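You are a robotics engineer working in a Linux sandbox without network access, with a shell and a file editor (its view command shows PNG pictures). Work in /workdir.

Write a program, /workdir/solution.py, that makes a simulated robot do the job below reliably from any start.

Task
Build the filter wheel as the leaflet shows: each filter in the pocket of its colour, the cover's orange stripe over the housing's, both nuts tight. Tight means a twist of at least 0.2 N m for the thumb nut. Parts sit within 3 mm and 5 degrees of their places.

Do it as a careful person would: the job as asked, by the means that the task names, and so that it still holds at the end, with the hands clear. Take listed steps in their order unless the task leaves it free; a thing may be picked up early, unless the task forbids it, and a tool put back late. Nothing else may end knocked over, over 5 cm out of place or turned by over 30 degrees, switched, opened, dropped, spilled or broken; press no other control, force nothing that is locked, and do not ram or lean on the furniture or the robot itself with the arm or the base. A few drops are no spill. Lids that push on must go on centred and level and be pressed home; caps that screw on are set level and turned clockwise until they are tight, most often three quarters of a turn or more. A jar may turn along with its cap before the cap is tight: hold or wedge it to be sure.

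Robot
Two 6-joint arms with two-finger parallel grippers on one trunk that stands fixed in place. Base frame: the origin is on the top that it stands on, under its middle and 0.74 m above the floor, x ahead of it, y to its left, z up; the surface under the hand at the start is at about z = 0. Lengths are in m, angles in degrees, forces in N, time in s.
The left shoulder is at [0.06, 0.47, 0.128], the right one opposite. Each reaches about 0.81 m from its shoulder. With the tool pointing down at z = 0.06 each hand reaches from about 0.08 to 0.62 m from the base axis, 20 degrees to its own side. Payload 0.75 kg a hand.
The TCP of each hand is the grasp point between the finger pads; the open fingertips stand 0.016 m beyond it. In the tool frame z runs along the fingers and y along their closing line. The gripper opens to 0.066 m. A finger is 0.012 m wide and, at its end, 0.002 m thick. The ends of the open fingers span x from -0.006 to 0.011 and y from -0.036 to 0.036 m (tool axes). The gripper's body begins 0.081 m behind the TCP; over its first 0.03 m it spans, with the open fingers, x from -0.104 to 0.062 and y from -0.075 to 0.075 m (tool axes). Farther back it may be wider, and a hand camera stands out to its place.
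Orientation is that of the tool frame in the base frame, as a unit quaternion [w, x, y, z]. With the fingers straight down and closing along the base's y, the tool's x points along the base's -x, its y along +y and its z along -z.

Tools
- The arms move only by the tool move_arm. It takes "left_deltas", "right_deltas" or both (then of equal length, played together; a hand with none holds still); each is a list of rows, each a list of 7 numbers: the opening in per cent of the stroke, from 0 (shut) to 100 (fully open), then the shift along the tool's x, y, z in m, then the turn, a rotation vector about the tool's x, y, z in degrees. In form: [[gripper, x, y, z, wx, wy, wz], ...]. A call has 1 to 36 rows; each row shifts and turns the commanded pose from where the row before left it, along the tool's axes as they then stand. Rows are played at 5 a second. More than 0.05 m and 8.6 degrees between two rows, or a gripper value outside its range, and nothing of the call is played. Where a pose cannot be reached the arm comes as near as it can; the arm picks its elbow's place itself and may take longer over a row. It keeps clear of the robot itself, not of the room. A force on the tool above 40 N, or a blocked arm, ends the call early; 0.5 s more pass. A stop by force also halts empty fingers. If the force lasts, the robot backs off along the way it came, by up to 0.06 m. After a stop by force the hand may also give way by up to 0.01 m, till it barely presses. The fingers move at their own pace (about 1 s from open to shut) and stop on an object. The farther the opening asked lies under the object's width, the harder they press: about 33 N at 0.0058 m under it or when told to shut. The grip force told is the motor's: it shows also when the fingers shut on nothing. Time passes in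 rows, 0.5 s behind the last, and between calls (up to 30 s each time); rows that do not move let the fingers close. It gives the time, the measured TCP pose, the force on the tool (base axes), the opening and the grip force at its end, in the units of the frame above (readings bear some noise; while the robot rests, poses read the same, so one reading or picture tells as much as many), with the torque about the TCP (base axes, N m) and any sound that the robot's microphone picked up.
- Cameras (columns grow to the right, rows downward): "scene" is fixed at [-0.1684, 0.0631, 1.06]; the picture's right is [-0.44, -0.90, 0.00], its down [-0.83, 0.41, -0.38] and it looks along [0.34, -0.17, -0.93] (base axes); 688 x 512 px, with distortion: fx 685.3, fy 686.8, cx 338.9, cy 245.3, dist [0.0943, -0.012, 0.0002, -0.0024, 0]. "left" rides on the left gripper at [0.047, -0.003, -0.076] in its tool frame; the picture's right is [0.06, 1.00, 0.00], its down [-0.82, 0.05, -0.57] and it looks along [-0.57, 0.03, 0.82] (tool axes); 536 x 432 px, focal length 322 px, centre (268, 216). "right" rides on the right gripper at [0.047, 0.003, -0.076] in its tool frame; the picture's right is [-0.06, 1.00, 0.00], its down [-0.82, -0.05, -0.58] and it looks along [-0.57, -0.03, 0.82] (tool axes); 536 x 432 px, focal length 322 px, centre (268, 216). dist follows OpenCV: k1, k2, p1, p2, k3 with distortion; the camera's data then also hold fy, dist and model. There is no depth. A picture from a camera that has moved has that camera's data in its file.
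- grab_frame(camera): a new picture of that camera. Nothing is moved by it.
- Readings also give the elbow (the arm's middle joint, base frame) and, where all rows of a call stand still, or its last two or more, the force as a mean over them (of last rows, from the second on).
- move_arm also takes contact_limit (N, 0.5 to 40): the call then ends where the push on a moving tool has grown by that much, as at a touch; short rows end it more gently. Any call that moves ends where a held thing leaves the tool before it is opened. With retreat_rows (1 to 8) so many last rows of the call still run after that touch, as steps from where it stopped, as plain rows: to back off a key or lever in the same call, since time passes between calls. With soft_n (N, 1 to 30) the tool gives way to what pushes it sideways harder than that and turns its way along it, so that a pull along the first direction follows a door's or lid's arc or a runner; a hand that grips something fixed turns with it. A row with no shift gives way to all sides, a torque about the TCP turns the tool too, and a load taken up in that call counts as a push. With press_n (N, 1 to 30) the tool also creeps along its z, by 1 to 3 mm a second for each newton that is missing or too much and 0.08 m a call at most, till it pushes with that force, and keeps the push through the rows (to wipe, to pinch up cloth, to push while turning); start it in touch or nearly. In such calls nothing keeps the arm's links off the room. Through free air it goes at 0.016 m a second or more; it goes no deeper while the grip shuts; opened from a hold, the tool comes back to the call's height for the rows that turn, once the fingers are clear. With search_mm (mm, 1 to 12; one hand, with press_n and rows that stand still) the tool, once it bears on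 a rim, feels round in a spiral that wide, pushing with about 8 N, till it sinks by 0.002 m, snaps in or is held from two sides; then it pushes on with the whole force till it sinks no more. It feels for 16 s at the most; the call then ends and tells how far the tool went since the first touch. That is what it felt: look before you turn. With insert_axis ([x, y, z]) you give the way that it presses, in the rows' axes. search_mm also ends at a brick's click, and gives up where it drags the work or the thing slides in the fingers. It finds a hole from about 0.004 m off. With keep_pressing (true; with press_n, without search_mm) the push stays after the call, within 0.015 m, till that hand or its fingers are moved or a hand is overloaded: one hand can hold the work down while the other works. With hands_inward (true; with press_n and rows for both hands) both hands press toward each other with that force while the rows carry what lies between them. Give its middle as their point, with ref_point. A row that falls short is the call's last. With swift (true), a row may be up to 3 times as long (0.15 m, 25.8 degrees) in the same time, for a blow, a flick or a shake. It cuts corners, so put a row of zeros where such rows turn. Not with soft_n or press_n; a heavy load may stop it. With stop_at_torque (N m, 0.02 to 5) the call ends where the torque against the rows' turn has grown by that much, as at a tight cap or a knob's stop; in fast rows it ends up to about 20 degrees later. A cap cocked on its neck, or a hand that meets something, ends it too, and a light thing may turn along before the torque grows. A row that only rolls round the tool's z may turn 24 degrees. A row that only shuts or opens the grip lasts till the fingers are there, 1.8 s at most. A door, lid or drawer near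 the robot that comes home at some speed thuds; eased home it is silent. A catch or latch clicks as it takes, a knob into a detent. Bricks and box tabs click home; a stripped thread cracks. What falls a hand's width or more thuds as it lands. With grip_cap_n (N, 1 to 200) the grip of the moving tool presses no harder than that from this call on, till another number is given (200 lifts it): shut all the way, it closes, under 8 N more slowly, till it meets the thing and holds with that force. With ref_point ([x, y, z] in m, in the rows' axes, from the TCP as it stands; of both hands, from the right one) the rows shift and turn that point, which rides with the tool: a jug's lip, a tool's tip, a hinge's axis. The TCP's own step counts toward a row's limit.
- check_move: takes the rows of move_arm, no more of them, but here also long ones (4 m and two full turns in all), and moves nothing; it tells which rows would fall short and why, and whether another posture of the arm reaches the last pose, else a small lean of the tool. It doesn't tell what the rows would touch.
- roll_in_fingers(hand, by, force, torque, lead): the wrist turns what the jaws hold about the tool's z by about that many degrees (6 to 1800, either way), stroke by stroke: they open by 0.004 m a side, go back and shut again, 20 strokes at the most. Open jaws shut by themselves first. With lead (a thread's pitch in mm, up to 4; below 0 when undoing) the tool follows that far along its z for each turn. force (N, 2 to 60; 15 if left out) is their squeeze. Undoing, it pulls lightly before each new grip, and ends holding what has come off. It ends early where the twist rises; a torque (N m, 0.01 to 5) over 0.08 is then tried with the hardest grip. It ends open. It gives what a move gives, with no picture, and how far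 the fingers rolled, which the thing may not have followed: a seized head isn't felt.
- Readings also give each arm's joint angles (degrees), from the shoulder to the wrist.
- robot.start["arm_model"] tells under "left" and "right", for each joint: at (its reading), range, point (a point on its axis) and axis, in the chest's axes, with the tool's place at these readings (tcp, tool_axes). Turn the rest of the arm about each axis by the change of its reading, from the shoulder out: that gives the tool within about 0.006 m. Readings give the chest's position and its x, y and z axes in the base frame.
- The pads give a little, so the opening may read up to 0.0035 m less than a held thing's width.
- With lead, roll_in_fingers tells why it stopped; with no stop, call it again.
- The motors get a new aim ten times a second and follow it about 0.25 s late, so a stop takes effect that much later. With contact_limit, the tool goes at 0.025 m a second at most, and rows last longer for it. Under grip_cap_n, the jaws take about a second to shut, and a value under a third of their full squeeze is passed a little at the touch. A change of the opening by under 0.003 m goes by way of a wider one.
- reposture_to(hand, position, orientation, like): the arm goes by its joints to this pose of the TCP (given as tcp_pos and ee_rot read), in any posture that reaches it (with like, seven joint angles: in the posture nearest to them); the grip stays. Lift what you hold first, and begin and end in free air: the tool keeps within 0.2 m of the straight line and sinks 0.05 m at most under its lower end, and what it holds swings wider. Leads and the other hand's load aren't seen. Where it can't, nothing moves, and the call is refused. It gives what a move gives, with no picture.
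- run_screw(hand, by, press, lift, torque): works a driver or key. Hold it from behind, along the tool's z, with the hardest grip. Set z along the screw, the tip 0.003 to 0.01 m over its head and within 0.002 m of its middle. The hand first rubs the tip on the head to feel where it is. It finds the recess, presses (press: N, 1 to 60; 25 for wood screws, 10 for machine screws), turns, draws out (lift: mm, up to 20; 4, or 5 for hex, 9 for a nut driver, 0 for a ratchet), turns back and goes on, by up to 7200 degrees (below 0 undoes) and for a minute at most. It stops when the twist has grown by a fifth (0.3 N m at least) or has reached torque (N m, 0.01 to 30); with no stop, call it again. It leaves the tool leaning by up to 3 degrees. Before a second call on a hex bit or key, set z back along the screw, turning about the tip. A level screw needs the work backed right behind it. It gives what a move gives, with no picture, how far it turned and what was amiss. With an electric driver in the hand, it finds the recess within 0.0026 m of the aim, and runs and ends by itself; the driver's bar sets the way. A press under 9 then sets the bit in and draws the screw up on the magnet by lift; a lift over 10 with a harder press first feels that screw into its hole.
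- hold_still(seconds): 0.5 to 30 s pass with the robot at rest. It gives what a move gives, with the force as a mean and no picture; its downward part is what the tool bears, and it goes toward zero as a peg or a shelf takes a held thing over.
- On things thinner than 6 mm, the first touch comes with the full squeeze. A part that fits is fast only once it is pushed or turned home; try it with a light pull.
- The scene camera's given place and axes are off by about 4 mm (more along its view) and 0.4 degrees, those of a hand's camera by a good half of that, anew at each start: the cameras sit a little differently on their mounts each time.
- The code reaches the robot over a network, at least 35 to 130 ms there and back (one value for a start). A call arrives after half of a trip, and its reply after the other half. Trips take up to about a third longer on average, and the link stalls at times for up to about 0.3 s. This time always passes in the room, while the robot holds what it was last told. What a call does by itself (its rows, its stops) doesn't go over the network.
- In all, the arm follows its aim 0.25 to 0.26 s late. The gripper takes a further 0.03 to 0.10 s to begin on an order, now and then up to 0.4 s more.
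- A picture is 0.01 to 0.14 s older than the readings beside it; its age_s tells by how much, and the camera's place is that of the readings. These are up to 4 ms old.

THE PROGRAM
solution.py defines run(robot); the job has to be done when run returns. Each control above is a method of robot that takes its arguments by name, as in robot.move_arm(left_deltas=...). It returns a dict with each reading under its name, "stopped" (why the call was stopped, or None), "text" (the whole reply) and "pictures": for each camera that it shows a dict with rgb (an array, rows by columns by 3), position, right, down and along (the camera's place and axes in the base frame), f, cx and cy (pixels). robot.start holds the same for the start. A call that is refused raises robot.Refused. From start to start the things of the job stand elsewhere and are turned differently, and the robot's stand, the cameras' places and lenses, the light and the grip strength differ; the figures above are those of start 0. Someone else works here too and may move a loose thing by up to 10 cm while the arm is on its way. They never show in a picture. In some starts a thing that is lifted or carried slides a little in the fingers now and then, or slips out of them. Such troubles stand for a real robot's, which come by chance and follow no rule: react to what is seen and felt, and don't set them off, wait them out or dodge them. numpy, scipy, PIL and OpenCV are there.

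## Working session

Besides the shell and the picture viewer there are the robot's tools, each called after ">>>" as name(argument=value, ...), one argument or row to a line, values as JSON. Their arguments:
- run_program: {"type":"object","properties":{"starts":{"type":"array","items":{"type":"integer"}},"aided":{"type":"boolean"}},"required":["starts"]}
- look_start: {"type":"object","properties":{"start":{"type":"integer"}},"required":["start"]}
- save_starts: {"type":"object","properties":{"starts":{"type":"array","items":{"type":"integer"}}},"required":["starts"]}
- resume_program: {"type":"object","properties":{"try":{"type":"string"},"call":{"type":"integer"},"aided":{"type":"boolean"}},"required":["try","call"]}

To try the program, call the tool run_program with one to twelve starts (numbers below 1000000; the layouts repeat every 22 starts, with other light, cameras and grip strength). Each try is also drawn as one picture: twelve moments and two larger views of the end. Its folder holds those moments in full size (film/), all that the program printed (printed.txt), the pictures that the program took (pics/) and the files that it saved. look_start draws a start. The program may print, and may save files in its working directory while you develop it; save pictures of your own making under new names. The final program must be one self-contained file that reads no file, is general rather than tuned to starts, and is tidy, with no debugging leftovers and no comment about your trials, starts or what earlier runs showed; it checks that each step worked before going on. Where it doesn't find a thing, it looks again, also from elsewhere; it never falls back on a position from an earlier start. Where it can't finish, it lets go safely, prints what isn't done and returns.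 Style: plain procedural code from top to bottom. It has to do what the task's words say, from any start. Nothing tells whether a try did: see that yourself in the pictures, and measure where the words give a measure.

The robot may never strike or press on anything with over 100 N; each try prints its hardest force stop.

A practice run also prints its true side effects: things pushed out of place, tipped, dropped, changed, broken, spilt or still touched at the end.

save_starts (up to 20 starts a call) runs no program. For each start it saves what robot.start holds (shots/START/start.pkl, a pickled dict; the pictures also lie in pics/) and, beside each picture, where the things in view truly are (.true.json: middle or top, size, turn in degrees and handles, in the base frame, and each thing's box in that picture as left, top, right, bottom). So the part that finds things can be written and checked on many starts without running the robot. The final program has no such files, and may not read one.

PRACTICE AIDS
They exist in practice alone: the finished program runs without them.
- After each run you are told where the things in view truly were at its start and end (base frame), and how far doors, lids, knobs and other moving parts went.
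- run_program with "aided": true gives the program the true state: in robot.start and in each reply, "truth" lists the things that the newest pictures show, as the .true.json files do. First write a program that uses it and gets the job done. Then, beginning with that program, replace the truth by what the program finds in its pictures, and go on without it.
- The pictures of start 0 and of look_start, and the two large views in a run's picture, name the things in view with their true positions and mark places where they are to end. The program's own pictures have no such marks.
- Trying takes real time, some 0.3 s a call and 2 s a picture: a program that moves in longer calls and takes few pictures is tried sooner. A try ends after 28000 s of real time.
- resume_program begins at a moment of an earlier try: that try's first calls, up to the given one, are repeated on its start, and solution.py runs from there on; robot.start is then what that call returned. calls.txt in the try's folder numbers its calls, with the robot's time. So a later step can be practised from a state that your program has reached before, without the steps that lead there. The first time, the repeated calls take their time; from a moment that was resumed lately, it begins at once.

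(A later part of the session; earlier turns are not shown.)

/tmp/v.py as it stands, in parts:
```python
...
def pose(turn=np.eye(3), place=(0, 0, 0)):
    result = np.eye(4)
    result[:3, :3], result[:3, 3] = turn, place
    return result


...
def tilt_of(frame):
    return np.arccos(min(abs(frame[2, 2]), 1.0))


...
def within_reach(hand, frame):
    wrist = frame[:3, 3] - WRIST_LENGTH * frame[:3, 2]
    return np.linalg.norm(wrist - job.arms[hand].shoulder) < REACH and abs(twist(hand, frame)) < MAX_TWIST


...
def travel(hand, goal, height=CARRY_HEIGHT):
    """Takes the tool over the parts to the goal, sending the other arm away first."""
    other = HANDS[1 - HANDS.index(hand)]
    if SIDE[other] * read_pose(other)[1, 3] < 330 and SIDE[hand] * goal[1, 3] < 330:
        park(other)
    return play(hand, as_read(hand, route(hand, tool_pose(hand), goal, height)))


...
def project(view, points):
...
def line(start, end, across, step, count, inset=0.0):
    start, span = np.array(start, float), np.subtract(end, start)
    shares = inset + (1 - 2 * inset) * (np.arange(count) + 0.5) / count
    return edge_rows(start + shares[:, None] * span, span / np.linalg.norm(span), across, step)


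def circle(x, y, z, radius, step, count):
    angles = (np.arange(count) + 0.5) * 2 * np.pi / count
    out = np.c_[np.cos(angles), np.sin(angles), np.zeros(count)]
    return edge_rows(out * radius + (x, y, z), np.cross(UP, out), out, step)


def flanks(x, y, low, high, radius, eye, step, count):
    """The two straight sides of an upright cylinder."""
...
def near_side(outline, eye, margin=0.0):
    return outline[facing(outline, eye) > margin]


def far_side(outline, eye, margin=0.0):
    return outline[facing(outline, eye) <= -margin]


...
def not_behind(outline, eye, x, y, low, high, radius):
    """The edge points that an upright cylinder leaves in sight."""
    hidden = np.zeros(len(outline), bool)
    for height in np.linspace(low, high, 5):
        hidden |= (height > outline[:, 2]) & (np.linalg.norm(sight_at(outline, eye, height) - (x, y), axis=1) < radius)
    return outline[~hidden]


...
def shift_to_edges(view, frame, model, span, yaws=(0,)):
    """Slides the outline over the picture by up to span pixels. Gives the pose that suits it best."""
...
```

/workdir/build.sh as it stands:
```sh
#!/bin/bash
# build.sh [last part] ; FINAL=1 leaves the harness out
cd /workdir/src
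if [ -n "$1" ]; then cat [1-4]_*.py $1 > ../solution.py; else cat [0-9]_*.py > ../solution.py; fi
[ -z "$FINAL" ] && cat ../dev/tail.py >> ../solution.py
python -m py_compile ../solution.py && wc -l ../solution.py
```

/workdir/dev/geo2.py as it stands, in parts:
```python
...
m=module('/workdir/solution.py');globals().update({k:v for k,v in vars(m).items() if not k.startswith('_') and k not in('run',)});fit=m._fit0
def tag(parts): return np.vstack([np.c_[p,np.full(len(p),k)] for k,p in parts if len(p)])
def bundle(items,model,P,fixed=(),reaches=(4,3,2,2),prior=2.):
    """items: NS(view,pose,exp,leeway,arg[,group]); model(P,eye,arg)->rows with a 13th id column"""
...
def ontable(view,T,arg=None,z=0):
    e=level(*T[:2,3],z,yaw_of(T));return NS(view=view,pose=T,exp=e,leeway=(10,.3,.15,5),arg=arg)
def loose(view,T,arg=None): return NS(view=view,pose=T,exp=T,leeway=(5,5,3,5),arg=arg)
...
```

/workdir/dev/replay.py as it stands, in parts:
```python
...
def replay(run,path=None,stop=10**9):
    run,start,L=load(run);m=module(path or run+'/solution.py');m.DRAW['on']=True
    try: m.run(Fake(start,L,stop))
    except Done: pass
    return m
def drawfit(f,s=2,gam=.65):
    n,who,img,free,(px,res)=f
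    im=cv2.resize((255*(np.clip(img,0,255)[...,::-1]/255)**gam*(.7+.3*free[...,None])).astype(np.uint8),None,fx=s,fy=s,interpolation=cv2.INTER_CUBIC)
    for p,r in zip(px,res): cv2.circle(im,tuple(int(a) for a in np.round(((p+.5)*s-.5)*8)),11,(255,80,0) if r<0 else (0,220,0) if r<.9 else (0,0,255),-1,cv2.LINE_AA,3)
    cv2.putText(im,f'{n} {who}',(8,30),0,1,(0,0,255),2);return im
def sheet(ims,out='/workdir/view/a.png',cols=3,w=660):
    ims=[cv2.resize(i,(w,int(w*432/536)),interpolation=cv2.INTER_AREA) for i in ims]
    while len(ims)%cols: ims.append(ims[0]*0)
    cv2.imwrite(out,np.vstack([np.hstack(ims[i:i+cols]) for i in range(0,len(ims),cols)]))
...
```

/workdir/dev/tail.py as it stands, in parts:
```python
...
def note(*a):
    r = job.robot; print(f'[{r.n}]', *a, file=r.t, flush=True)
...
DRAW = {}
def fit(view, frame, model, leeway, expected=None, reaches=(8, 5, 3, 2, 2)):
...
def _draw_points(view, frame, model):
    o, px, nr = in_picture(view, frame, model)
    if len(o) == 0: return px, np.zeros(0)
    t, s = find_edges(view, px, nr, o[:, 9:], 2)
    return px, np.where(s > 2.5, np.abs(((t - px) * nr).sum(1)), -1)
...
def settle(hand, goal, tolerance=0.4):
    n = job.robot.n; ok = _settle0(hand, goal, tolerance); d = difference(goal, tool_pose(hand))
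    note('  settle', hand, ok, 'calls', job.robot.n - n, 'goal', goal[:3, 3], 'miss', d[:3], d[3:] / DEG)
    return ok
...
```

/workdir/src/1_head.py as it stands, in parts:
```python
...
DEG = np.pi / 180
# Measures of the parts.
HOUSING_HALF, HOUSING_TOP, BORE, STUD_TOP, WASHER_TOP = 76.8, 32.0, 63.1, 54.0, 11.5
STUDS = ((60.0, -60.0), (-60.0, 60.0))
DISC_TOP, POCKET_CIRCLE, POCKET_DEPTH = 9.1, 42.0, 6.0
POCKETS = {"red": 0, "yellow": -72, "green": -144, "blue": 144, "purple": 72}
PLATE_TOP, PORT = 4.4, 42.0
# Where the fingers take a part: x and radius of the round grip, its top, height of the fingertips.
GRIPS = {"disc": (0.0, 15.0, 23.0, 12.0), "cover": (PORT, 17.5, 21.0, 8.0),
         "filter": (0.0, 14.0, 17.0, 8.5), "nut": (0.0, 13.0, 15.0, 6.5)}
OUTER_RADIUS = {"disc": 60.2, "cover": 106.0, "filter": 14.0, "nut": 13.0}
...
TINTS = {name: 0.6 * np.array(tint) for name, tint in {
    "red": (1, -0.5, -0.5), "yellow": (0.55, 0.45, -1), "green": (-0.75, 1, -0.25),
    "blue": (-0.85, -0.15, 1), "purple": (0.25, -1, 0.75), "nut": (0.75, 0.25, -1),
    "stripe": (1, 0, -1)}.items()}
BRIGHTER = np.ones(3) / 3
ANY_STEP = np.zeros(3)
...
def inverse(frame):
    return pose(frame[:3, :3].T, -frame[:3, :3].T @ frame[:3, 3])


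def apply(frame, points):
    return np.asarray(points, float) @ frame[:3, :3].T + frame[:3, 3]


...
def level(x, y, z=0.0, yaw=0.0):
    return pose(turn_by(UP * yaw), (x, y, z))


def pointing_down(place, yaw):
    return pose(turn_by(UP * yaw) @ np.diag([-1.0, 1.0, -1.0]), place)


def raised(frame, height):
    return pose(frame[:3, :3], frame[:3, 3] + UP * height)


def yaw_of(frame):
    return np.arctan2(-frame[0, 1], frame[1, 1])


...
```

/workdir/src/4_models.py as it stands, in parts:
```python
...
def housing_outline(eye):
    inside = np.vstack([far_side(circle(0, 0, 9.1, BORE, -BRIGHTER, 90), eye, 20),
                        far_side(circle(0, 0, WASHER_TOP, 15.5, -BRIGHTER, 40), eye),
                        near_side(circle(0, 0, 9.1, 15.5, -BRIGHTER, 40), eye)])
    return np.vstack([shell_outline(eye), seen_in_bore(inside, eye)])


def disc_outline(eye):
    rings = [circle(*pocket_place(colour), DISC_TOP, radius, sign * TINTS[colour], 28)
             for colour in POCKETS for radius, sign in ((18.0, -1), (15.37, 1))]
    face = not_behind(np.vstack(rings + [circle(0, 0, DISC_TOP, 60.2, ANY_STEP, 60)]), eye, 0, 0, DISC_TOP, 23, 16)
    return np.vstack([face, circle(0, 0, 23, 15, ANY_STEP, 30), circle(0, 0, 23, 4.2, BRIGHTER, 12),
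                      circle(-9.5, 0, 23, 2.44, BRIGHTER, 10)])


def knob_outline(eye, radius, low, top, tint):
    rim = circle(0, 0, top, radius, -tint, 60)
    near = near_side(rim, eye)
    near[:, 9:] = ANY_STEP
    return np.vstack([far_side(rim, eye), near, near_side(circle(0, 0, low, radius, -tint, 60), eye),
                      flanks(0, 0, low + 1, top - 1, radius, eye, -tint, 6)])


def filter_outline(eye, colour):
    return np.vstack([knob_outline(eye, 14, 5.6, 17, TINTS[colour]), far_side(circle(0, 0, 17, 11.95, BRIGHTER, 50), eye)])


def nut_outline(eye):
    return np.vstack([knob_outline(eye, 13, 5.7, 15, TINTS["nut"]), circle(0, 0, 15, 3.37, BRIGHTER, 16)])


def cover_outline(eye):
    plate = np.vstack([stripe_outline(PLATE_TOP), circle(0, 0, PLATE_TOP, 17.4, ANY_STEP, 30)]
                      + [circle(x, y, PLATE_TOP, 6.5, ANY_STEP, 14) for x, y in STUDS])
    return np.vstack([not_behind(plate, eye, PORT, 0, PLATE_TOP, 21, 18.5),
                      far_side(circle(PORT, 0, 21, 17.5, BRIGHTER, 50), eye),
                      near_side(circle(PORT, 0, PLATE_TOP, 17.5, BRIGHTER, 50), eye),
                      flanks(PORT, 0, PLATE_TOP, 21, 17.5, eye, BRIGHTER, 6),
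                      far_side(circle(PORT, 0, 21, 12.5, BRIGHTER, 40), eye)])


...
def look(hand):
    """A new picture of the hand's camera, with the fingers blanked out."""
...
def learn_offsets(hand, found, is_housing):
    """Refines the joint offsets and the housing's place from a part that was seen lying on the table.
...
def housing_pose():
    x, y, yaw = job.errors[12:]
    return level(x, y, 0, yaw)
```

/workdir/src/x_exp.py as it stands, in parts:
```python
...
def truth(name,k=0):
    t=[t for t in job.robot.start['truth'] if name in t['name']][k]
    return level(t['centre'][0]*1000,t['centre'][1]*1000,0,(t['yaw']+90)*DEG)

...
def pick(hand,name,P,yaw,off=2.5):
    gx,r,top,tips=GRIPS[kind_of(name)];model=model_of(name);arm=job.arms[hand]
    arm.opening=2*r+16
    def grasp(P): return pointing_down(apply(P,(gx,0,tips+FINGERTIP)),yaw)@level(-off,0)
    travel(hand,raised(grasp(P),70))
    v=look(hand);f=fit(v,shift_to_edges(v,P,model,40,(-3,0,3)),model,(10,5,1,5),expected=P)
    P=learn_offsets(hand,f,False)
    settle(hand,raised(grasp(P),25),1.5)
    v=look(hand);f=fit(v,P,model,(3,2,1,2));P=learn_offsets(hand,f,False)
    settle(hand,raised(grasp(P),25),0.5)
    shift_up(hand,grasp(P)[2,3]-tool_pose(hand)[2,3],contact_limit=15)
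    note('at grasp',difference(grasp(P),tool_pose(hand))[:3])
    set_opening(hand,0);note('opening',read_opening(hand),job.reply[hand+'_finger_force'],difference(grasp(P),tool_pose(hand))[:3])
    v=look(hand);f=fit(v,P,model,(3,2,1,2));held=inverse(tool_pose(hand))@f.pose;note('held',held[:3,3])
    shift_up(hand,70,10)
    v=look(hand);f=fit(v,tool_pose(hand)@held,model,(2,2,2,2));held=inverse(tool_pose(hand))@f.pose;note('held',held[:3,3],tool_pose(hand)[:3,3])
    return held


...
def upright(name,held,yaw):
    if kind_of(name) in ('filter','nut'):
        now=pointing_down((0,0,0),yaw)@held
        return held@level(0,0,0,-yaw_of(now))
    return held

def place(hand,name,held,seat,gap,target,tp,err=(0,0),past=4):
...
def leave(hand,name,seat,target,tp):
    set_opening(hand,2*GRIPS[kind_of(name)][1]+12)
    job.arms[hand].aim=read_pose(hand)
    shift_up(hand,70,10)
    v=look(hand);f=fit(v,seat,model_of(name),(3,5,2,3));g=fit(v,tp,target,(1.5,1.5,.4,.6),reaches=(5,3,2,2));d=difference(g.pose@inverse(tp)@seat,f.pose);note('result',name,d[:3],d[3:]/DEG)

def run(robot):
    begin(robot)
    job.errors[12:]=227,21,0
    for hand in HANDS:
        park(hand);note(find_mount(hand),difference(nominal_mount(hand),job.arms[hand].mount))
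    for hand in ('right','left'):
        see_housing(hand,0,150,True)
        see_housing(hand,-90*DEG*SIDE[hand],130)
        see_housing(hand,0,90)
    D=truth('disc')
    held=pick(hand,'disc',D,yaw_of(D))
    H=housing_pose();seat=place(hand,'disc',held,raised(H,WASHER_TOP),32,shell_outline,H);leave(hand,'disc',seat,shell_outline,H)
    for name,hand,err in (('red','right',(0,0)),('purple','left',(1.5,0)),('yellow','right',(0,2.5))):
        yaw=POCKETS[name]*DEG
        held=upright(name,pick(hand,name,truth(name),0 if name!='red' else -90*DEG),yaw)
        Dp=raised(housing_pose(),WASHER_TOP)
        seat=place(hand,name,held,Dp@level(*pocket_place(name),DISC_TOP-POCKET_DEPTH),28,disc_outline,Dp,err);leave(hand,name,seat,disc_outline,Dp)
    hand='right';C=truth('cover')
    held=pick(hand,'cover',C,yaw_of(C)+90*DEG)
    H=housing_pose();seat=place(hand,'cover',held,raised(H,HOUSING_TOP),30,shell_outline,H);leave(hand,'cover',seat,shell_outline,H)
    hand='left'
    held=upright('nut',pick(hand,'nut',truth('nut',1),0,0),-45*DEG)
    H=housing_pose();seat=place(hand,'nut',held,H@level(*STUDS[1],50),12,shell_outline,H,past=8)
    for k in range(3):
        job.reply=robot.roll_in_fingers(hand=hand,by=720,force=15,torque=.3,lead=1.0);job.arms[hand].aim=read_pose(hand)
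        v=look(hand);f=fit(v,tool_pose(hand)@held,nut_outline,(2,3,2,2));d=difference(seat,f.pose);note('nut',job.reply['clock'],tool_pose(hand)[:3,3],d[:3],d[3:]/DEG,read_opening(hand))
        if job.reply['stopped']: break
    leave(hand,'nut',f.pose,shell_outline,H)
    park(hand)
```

```bash
cd /workdir; python - <<'E'
def sub(f,*pairs):
    s=open(f).read()
    for a,b in pairs:
        assert a in s,(f,a); s=s.replace(a,b)
    open(f,'w').write(s)
sub('src/1_head.py',("76.8, 32.0, 63.1, 54.0, 11.5","76.8, 32.0, 63.0, 54.0, 12.0"),("9.1, 42.0, 6.0","8.0, 42.0, 5.3"),
 ('(0.0, 15.0, 23.0, 12.0), "cover": (PORT, 17.5, 21.0, 8.0)','(0.0, 15.0, 22.0, 11.0), "cover": (PORT, 18.0, 21.0, 7.5)'),
 ('(0.0, 14.0, 17.0, 8.5), "nut": (0.0, 13.0, 15.0, 6.5)','(0.0, 13.6, 17.0, 8.0), "nut": (0.0, 12.6, 15.0, 5.5)'))
sub('src/4_models.py',("circle(0, 0, 9.1, BORE, -BRIGHTER, 90)","circle(0, 0, 10, 62.7, -BRIGHTER, 90)"),("circle(0, 0, 9.1, 15.5","circle(0, 0, 10, 15.5"),
 ("circle(0, 0, DISC_TOP, 60.2, ANY_STEP, 60)]), eye, 0, 0, DISC_TOP, 23, 16)","circle(0, 0, DISC_TOP, 60.2, ANY_STEP, 60)]), eye, 0, 0, DISC_TOP, 22, 16)"),
 ("circle(0, 0, 23, 15, ANY_STEP, 30), circle(0, 0, 23, 4.2, BRIGHTER, 12)","circle(0, 0, 21.8, 15, ANY_STEP, 30), circle(0, 0, 21.8, 4.25, BRIGHTER, 12)"),("circle(-9.5, 0, 23,","circle(-9.5, 0, 21.8,"),
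 ("""knob_outline(eye, 14, 5.6, 17, TINTS[colour]), far_side(circle(0, 0, 17, 11.95, BRIGHTER, 50), eye)])""","""knob_outline(eye, 13.6, 5.4, 17, TINTS[colour]), circle(0, 0, 17, 11.57, BRIGHTER, 50)])"""),
 ("13, 5.7, 15, TINTS[\"nut\"]), circle(0, 0, 15, 3.37","12.56, 5.9, 15, TINTS[\"nut\"]), circle(0, 0, 15, 3.34"),("21, 17.5, BRIGHTER","21, 18, BRIGHTER"),("PLATE_TOP, 17.5, BRIGHTER","PLATE_TOP, 18, BRIGHTER"),("21, 17.5, eye","21, 18, eye"),("21, 12.5, B","21, 12.9, B"),("PLATE_TOP, 17.4","PLATE_TOP, 18"))
s=open('src/x_exp.py').read()
s=s.replace("P=learn_offsets(hand,f,False)","P=f.pose")
i=s.index("    D=truth('disc')")
s=s[:i]+'''    hand='right';C=truth('cover')
    for a,z in ((180,150),(180,90),(135,100),(90,100),(0,110),(-45,100)):
        G=pointing_down(C[:3,3]+(0,0,z),yaw_of(C)+a*DEG)
        if within_reach(hand,G):
            travel(hand,G);v=look(hand);fit(v,shift_to_edges(v,C,cover_outline,30,(-2,0,2)),cover_outline,(5,1,.5,3),expected=C)
    held=pick(hand,'cover',C,yaw_of(C)+180*DEG)
    H=housing_pose();seat=place(hand,'cover',held,raised(H,HOUSING_TOP),30,shell_outline,H);leave(hand,'cover',seat,shell_outline,H)
    hand='left'
    for a,z in ((0,150),(180,150),(-45,110),(135,110)):
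        G=pointing_down(H[:3,3]+(0,0,z),a*DEG)
        if within_reach(hand,G):
            travel(hand,G);v=look(hand);fit(v,raised(H,32),cover_outline,(2,1,.5,1))
    for a in (-45,-135,45):
        travel(hand,pointing_down(apply(H,(*STUDS[1],85)),a*DEG));v=look(hand);fit(v,H,shell_outline,(2,1,.5,1))
    held=upright('nut',pick(hand,'nut',truth('nut',1),0,0),-45*DEG)
    seat=H@level(*STUDS[1],54)
    travel(hand,raised(seat,25)@inverse(held),125)
    settle(hand,raised(seat,6)@inverse(held),.5)
    note('hover')
'''
open('src/x_exp.py','w').write(s)
E
./build.sh x_exp.py
```

```text
809 ../solution.py
```

>>> run_program(
  starts=[0],
  aided=true,
)

```text
start 0: the program ran to its end; ended at 196 s after 89 calls; force stops 0; side effects: fw nut1 is still touched; picture: runs/012_start0/film.png
truly, at the start (base frame, m): filter disc middle [0.29, 0.213, 0.012], turned -83.0 degrees; red filter middle [0.338, -0.104, 0.009], turned 142.0 degrees; yellow filter middle [0.156, -0.155, 0.009], turned 135.0 degrees; green filter middle [0.092, 0.298, 0.009], turned -122.0 degrees; blue filter middle [0.073, -0.139, 0.009], turned 7.0 degrees; purple filter middle [0.087, 0.173, 0.009], turned 139.0 degrees; clear cover middle [0.263, -0.341, 0.011], turned 157.0 degrees; thumb nut middle [0.015, 0.09, 0.008], turned -22.0 degrees; thumb nut middle [0.145, 0.182, 0.008], turned -180.0 degrees; leaflet middle [0.523, -0.057, 0.133], turned -85.0 degrees
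truly, at the end (base frame, m): filter disc middle [0.29, 0.213, 0.012], turned -83.0 degrees; red filter middle [0.338, -0.104, 0.009], turned 142.0 degrees; yellow filter middle [0.156, -0.155, 0.009], turned 135.0 degrees; green filter middle [0.092, 0.298, 0.009], turned -122.0 degrees; blue filter middle [0.073, -0.139, 0.009], turned 7.0 degrees; purple filter middle [0.087, 0.173, 0.009], turned 139.0 degrees; clear cover middle [0.224, 0.021, 0.043], turned -90.0 degrees; thumb nut middle [0.015, 0.09, 0.008], turned -22.0 degrees; thumb nut middle [0.164, 0.081, 0.069], turned 136.0 degrees; leaflet middle [0.523, -0.057, 0.133], turned -85.0 degrees
calls 89 clock 195.6 cpu 6.1
```

```bash
cd /workdir; grep -v "see_housing\|find_mount" $(ls -d runs/* | tail -1)/trace.txt | sed 's/; the commanded pose now.*//; s/ sd \[.*//' | cut -c1-400
```

```text
[2] True [-0.05 -0.56  0.83  0.    0.   -0.  ]
[4] True [ 0.46  0.96 -2.69 -0.   -0.    0.  ]
[6] housing [230.23  17.78   0.2 ] [230.22  17.8    0.  ] [ 0.    0.    0.    0.    0.    0.    0.01  0.06 -0.04 -1.3  -0.89  2.23]
[8] housing [232.28  17.71   0.01] [231.54  18.08   0.  ] [ 0.    0.    0.    0.    0.    0.    0.1   0.05 -0.05 -1.43 -1.01  1.98]
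[10] housing [231.49  18.06  -0.13] [231.69  18.03   0.  ] [ 0.    0.    0.    0.    0.    0.    0.09  0.04 -0.06 -1.48 -1.01  2.01]
[13] housing [229.64  18.61   0.14] [229.59  18.61   0.  ] [-0.48  0.26  0.06  1.14 -1.4   0.59  0.32  0.02 -0.02 -1.46 -1.01  2.28]
[15] housing [229.67  19.09   0.23] [229.17  18.89   0.  ] [-0.43  0.32  0.02  1.23 -1.29  0.63  0.37  0.04 -0.05 -1.45 -1.01  2.39]
[17] housing [228.67  18.62  -0.25] [229.27  18.76   0.  ] [-0.52  0.27  0.05  1.27 -1.35  0.54  0.35  0.03 -0.03 -1.45 -1.01  2.36]
[19]   fit run n=99 share=0.68 at [ 266.14 -341.67    0.14] yaw=-112.9 tilt=0.2 moved [-0.61  3.15  0.14] [-0.09  0.22  0.14]
[21]   fit run n=92 share=0.64 at [ 266.23 -341.88   -0.42] yaw=-112.9 tilt=0.4 moved [-0.46  3.32 -0.42] [-0.11  0.41  0.13]
[23]   fit run n=105 share=0.64 at [ 265.62 -341.27   -0.65] yaw=-112.2 tilt=1.1 moved [-0.77  2.51 -0.65] [-0.8   0.77  0.76]
[25]   fit run n=105 share=0.65 at [ 265.23 -340.82   -0.17] yaw=-112.4 tilt=1.1 moved [-1.04  1.98 -0.17] [-0.96  0.58  0.56]
[27]   fit run n=69 share=0.54 at [ 266.81 -340.43   -0.58] yaw=-113.2 tilt=0.2 moved [-2.02  3.28 -0.58] [ 0.17  0.03 -0.2 ]
[30]   fit pick n=140 share=0.71 at [ 266.44 -341.23   -1.46] yaw=-112.9 tilt=0.9 moved [-1.13  3.25 -1.46] [-0.04  0.94  0.14]
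[32]   settle right True calls 2 goal [ 250.96 -378.     46.64] miss [-0.04 -0.87 -0.67] [ 0.13 -0.14 -0.06]
[33]   fit pick n=133 share=0.68 at [ 266.79 -341.26   -0.65] yaw=-112.9 tilt=0.9 moved [-0.12  0.33  0.81] [ 0.12 -0.02 -0.01]
[34]   settle right True calls 1 goal [ 251.26 -378.     47.47] miss [-0.35  0.19 -0.65] [-0.2   0.14  0.16]
[35] at grasp [-0.58  1.11  0.01]
[36] opening 35.3 33.4 [-0.97  1.3   0.6 ]
[37]   fit pick n=117 share=0.70 at [ 265.88 -341.02   -0.47] yaw=-113.3 tilt=0.9 moved [ 0.12 -0.93  0.19] [ 0.   -0.03 -0.46]
[37] held [-38.71  -0.39  22.45]
[39]   fit pick n=100 share=0.60 at [ 260.77 -344.3    60.85] yaw=-113.7 tilt=0.5 moved [-0.14 -0.    0.25] [0.22 0.5  0.03]
[39] held [-38.85  -0.38  22.2 ] [ 245.53 -379.54   83.84]
[43]   settle right True calls 2 goal [267.64  18.97  85.02] miss [-0.79 -0.49 -0.62] [-0.02  0.14  0.31]
[44]   fit place n=127 share=0.77 at [228.55  19.51  62.6 ] yaw=-0.1 tilt=0.4 moved [0.02 0.06 0.09] [-0.05 -0.22 -0.12]
[44] held [-38.83  -0.45  22.1 ]
[44]   fit place n=118 share=0.63 at [229.26  18.87  -0.39] yaw=0.3 tilt=0.6 moved [-0.01  0.11 -0.39] [ 0.1  -0.62  0.02]
[46]   settle right True calls 2 goal [267.1   19.    84.81] miss [ 0.53 -0.4   1.06] [-0.22 -0.09  0.05]
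[47] down True [ 0.34  0.66 -0.34] [-0.24  0.18  0.  ] [0.4, 1.2, 8.0]
[48]   fit place n=131 share=0.80 at [229.04  19.47  32.13] yaw=0.3 tilt=0.8 moved [-0.21 -0.01  0.85] [-0.1   1.18 -0.05]
[48] seen [0.13 0.65 0.51] [-0.33  1.36 -0.05]
[51]   fit leave n=143 share=0.73 at [229.27  19.58  31.22] yaw=0.3 tilt=0.8 moved [ 0.36  0.76 -0.4 ] [-0.13  1.44 -0.03]
[51]   fit leave n=116 share=0.56 at [230.76  19.     0.44] yaw=0.3 tilt=0.2 moved [1.49 0.23 0.44] [ 0.1  -0.18 -0.04]
[51] result cover [-1.04  0.59 -0.82] [-0.23  1.63  0.  ]
[55]   fit run n=103 share=0.82 at [230.14  17.76  29.83] yaw=2.3 tilt=0.3 moved [ 0.86 -1.01 -2.17] [-0.31  0.02  1.95]
[58]   fit run n=108 share=0.74 at [229.7   18.83  32.07] yaw=0.2 tilt=0.6 moved [0.43 0.07 0.07] [-0.38  0.42 -0.08]
[60]   fit run n=103 share=0.70 at [228.84  19.38  31.9 ] yaw=0.0 tilt=1.1 moved [-0.42  0.62 -0.1 ] [ 0.32  1.03 -0.3 ]
[63]   fit run n=108 share=0.73 at [229.17  19.03  31.42] yaw=0.3 tilt=0.8 moved [-0.1   0.27 -0.58] [-0.14  0.79 -0.04]
[66]   fit run n=140 share=0.71 at [229.35  19.     1.08] yaw=0.5 tilt=0.8 moved [0.08 0.24 1.08] [0.31 0.68 0.18]
[68]   fit run n=109 share=0.88 at [228.78  18.71   3.44] yaw=-0.2 tilt=1.5 moved [-0.49 -0.05  3.44] [ 0.34  1.45 -0.47]
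[71]   fit run n=77 share=0.82 at [229.16  18.04   0.27] yaw=0.4 tilt=1.2 moved [-0.11 -0.72  0.27] [-0.8   0.91  0.06]
[73]   fit pick n=99 share=0.88 at [149.04 180.58  -0.28] yaw=-90.0 tilt=1.4 moved [ 1.42  4.04 -0.28] [ 1.38  0.08 -0.03]
[75]   settle left True calls 2 goal [148.51 180.55  46.52] miss [ 0.08 -0.54  0.57] [ 0.03 -0.1   0.17]
[76]   fit pick n=106 share=0.95 at [148.4  180.76   0.19] yaw=-90.0 tilt=1.0 moved [-0.18 -0.63  0.48] [-0.34 -0.15 -0.  ]
[80]   settle left True calls 4 goal [148.   180.78  46.99] miss [-0.09 -0.45 -0.23] [-0.18 -0.01 -0.03]
[81] at grasp [ 0.4  -0.02  0.17]
[82] opening 24.7 33.1 [0.76 0.42 1.87]
[83]   fit pick n=77 share=0.96 at [148.18 181.3   -0.04] yaw=-90.0 tilt=0.2 moved [-0.55 -0.22 -0.23] [-0.94 -0.13  0.  ]
[83] held [-0.97 -0.06 20.15]
[85]   fit pick n=78 share=0.96 at [147.45 186.13  60.82] yaw=-90.1 tilt=1.0 moved [-0.02  0.26 -0.58] [-0.1   0.01  0.  ]
[85] held [-1.24 -0.04 20.73] [146.38 185.61  81.56]
[89]   settle left True calls 3 goal [167.96  79.15  80.73] miss [ 0.35  0.26 -0.57] [-0.05  0.06 -0.08]
[89] hover
```

```bash
cd /workdir; python dev/replay.py 012 19 25 39 44 51 55 60 66 68 71
```

```text
replay ends at 71 move_arm
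```

View /workdir/view/a.png

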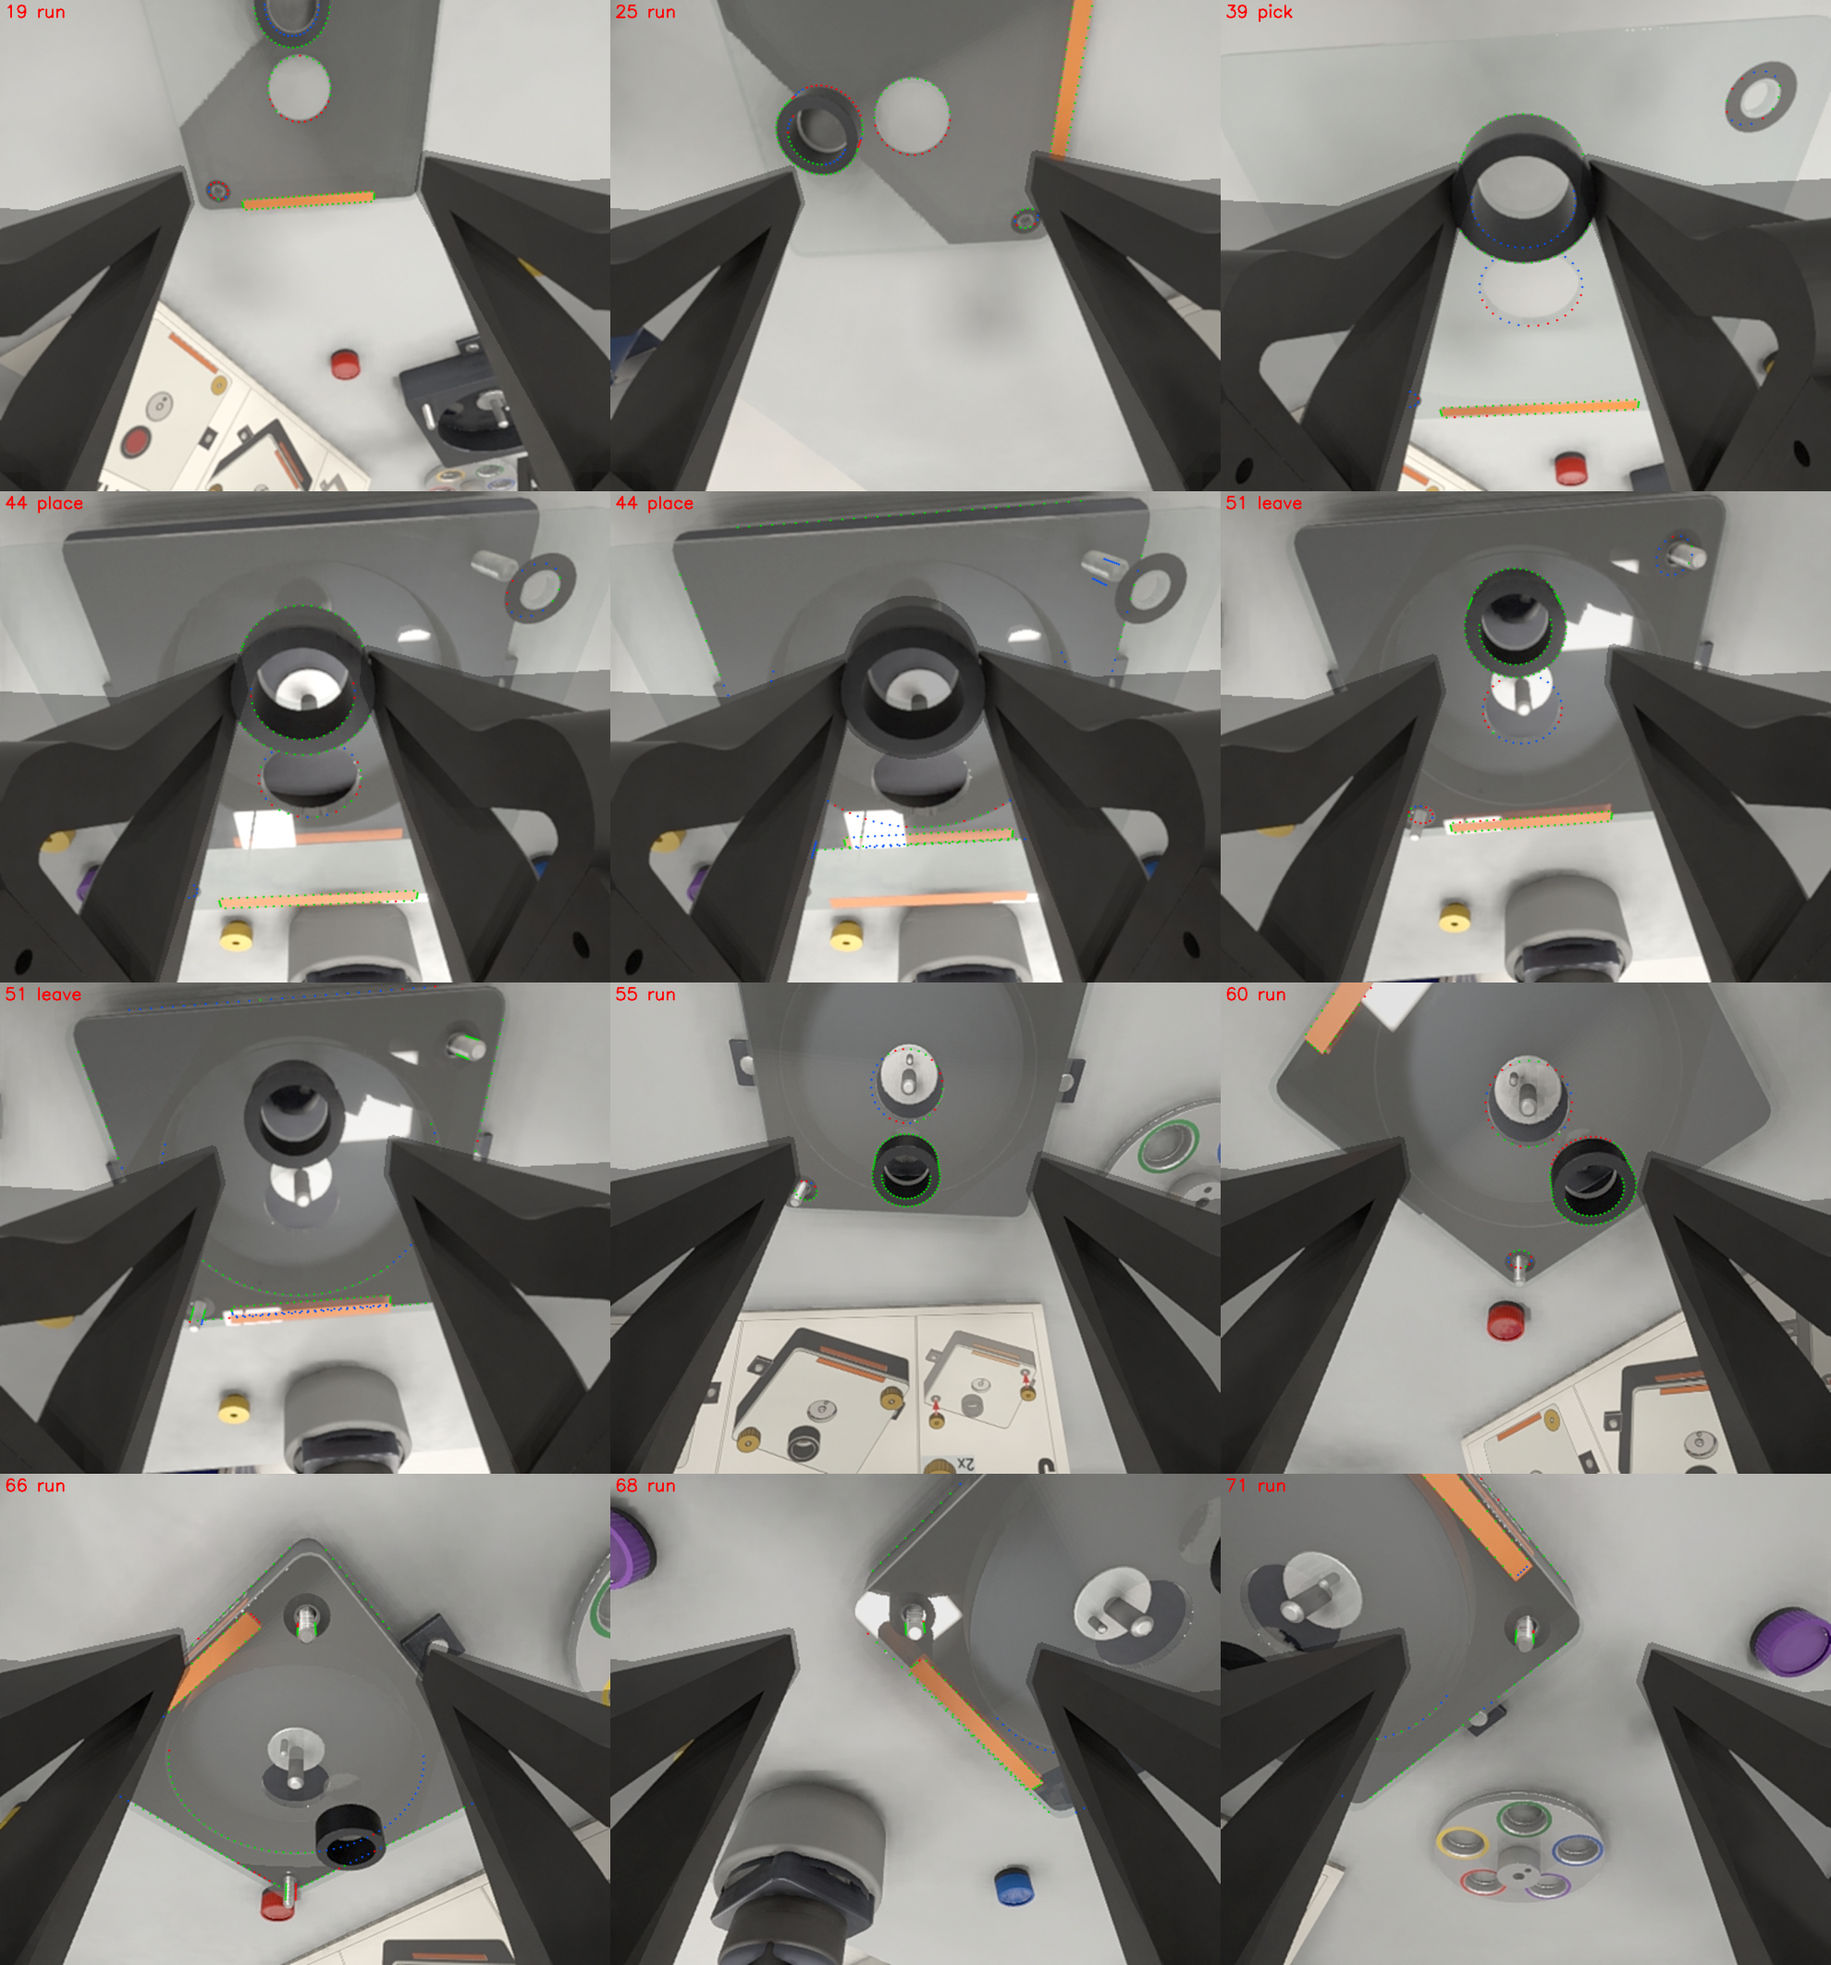

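```bash
cd /workdir; cat > dev/geo3.py <<'E'
from geo2 import *
mm=replay('012');R=mm.DRAW['raw'];get=lambda n,k=0:[r[2:] for r in R if r[0]==n][k]
def cov(P,eye,a):
    z=P['zt'];st=-TINTS['stripe'];s0,s1,e,zs=P['s0'],P['s1'],P['se'],P['zs'];x=P['xp'];zp=P['zp']
    E=[(0,line((s0,-e,zs),(s0,e,zs),(-1,0,0),st,24)),(1,line((s1,-e,zs),(s1,e,zs),(1,0,0),st,24))]+[(2,line((s0,s*e,zs),(s1,s*e,zs),(0,s,0),st,4,.15)) for s in(-1,1)]
    E+=[(3,circle(0,0,P['zc'],P['rc'],ANY_STEP,30))]
    for a,b in STUDS: E+=[(4,circle(a*P['xb']/60,b*P['xb']/60,P['zb'],P['rb'],BRIGHTER,24)),(5,circle(a*P['xb']/60,b*P['xb']/60,P['zb'],P['rbi'],-BRIGHTER,14))]
    E=[(k,not_behind(o,eye,42,0,4,21,19)) for k,o in E]
    return tag(E+[(6,far_side(circle(x,0,zp,P['rp'],BRIGHTER,50),eye)),(7,near_side(circle(x,0,z,P['rp'],BRIGHTER,50),eye)),(8,flanks(x,0,z,zp,P['rp'],eye,BRIGHTER,6)),
      (9,far_side(circle(x,0,zp,P['rpi'],BRIGHTER,40),eye)),(10,near_side(circle(x,0,zp,P['rpi'],ANY_STEP,40),eye)),(11,near_side(circle(x,0,zp,P['rp'],ANY_STEP,40),eye))])
it=[ontable(*get(n)) for n in(19,21,23,25,27,30,33,37)]+[loose(*get(n)) for n in(39,44)]
H=mm.housing_pose()
for n in (48,51,58,60,63):
    v,T=get(n);it.append(NS(view=v,pose=T,exp=raised(H,32),leeway=(.7,.4,.15,.4),arg=None))
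P=dict(zt=4,s0=-75.8,s1=-68,se=45.4,zs=4.4,xp=42,zp=21,zc=4,rc=17.3,xb=60,zb=4.4,rb=9,rbi=4.7,rp=18,rpi=12.9)
P=bundle(it,cov,P,reaches=(8,6,4,3,2,2),fixed=['xp']);print([(float(i.pose[2,3].round(1)),round(tilt_of(i.pose)/DEG,1)) for i in it])
ims=[]
for i in (it[3],it[8],it[9],it[13]):
    ims.append(drawfit((0,'',i.view.image,i.view.free,_draw_points(i.view,i.pose,lambda e:cov(P,e,0)[:,:12]) if 0 else m._draw_points(i.view,i.pose,lambda e:cov(P,e,0)[:,:12]))))
sheet(ims,cols=2,w=900)
ims=[]
for n in (44,51,66,68,71):
    v,T=get(n);s=STUDS[0 if n<60 else 1];c=project(v,apply(H,(*s,46)));x0,y0=int(c[0])-35,int(c[1])-35
    im=cv2.resize(v.image[y0:y0+70,x0:x0+70,::-1].astype(np.uint8),None,fx=6,fy=6,interpolation=cv2.INTER_CUBIC)
    for z,r,col in((54,3,(0,0,255)),(36.2,9,(0,255,0)),(50,3,(255,0,0))):
        for p in project(v,apply(H,circle(*s,z,r,ANY_STEP,24)[:,:3])): cv2.circle(im,tuple(int(a) for a in (p-(x0,y0)+.5)*6),1,col,-1)
    ims.append(im)
cv2.imwrite('/workdir/view/b.png',np.hstack(ims))
E
cd dev; python geo3.py
```

```text
calls 89 clock 195.6 cpu 5.6
zt=5.72(0.30), s0=-75.46(0.18), s1=-67.85(0.17), se=45.03(0.10), zs=5.52(0.26), zp=21.12(0.23), zc=0.39(0.22), rc=17.94(0.04), xb=59.97(0.07), zb=5.67(0.19), rb=8.37(0.03), rbi=4.65(0.04), rp=17.81(0.04), rpi=12.64(0.03)
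   [0: n294 -0.01/0.10 ok0.99] [1: n302 0.00/0.11 ok0.99] [2: n100 0.02/0.14 ok1.00] [3: n402 0.00/0.17 ok0.73] [4: n459 -0.05/0.12 ok0.56] [5: n272 0.02/0.19 ok0.66] [6: n392 -0.03/0.14 ok1.00] [7: n219 0.02/0.09 ok0.90] [8: n93 -0.15/0.24 ok0.86] [9: n341 0.05/0.19 ok0.59] [10: n195 -0.16/0.28 ok0.82] [11: n163 0.05/0.26 ok0.77]
[(-0.1, np.float64(0.1)), (-0.2, np.float64(0.1)), (-0.1, np.float64(0.0)), (-0.0, np.float64(0.1)), (-0.1, np.float64(0.0)), (-0.2, np.float64(0.0)), (0.1, np.float64(0.1)), (0.1, np.float64(0.1)), (61.5, np.float64(1.1)), (63.2, np.float64(1.2)), (32.7, np.float64(0.1)), (32.0, np.float64(0.0)), (31.9, np.float64(0.1)), (32.0, np.float64(0.0)), (31.9, np.float64(0.1))]
```

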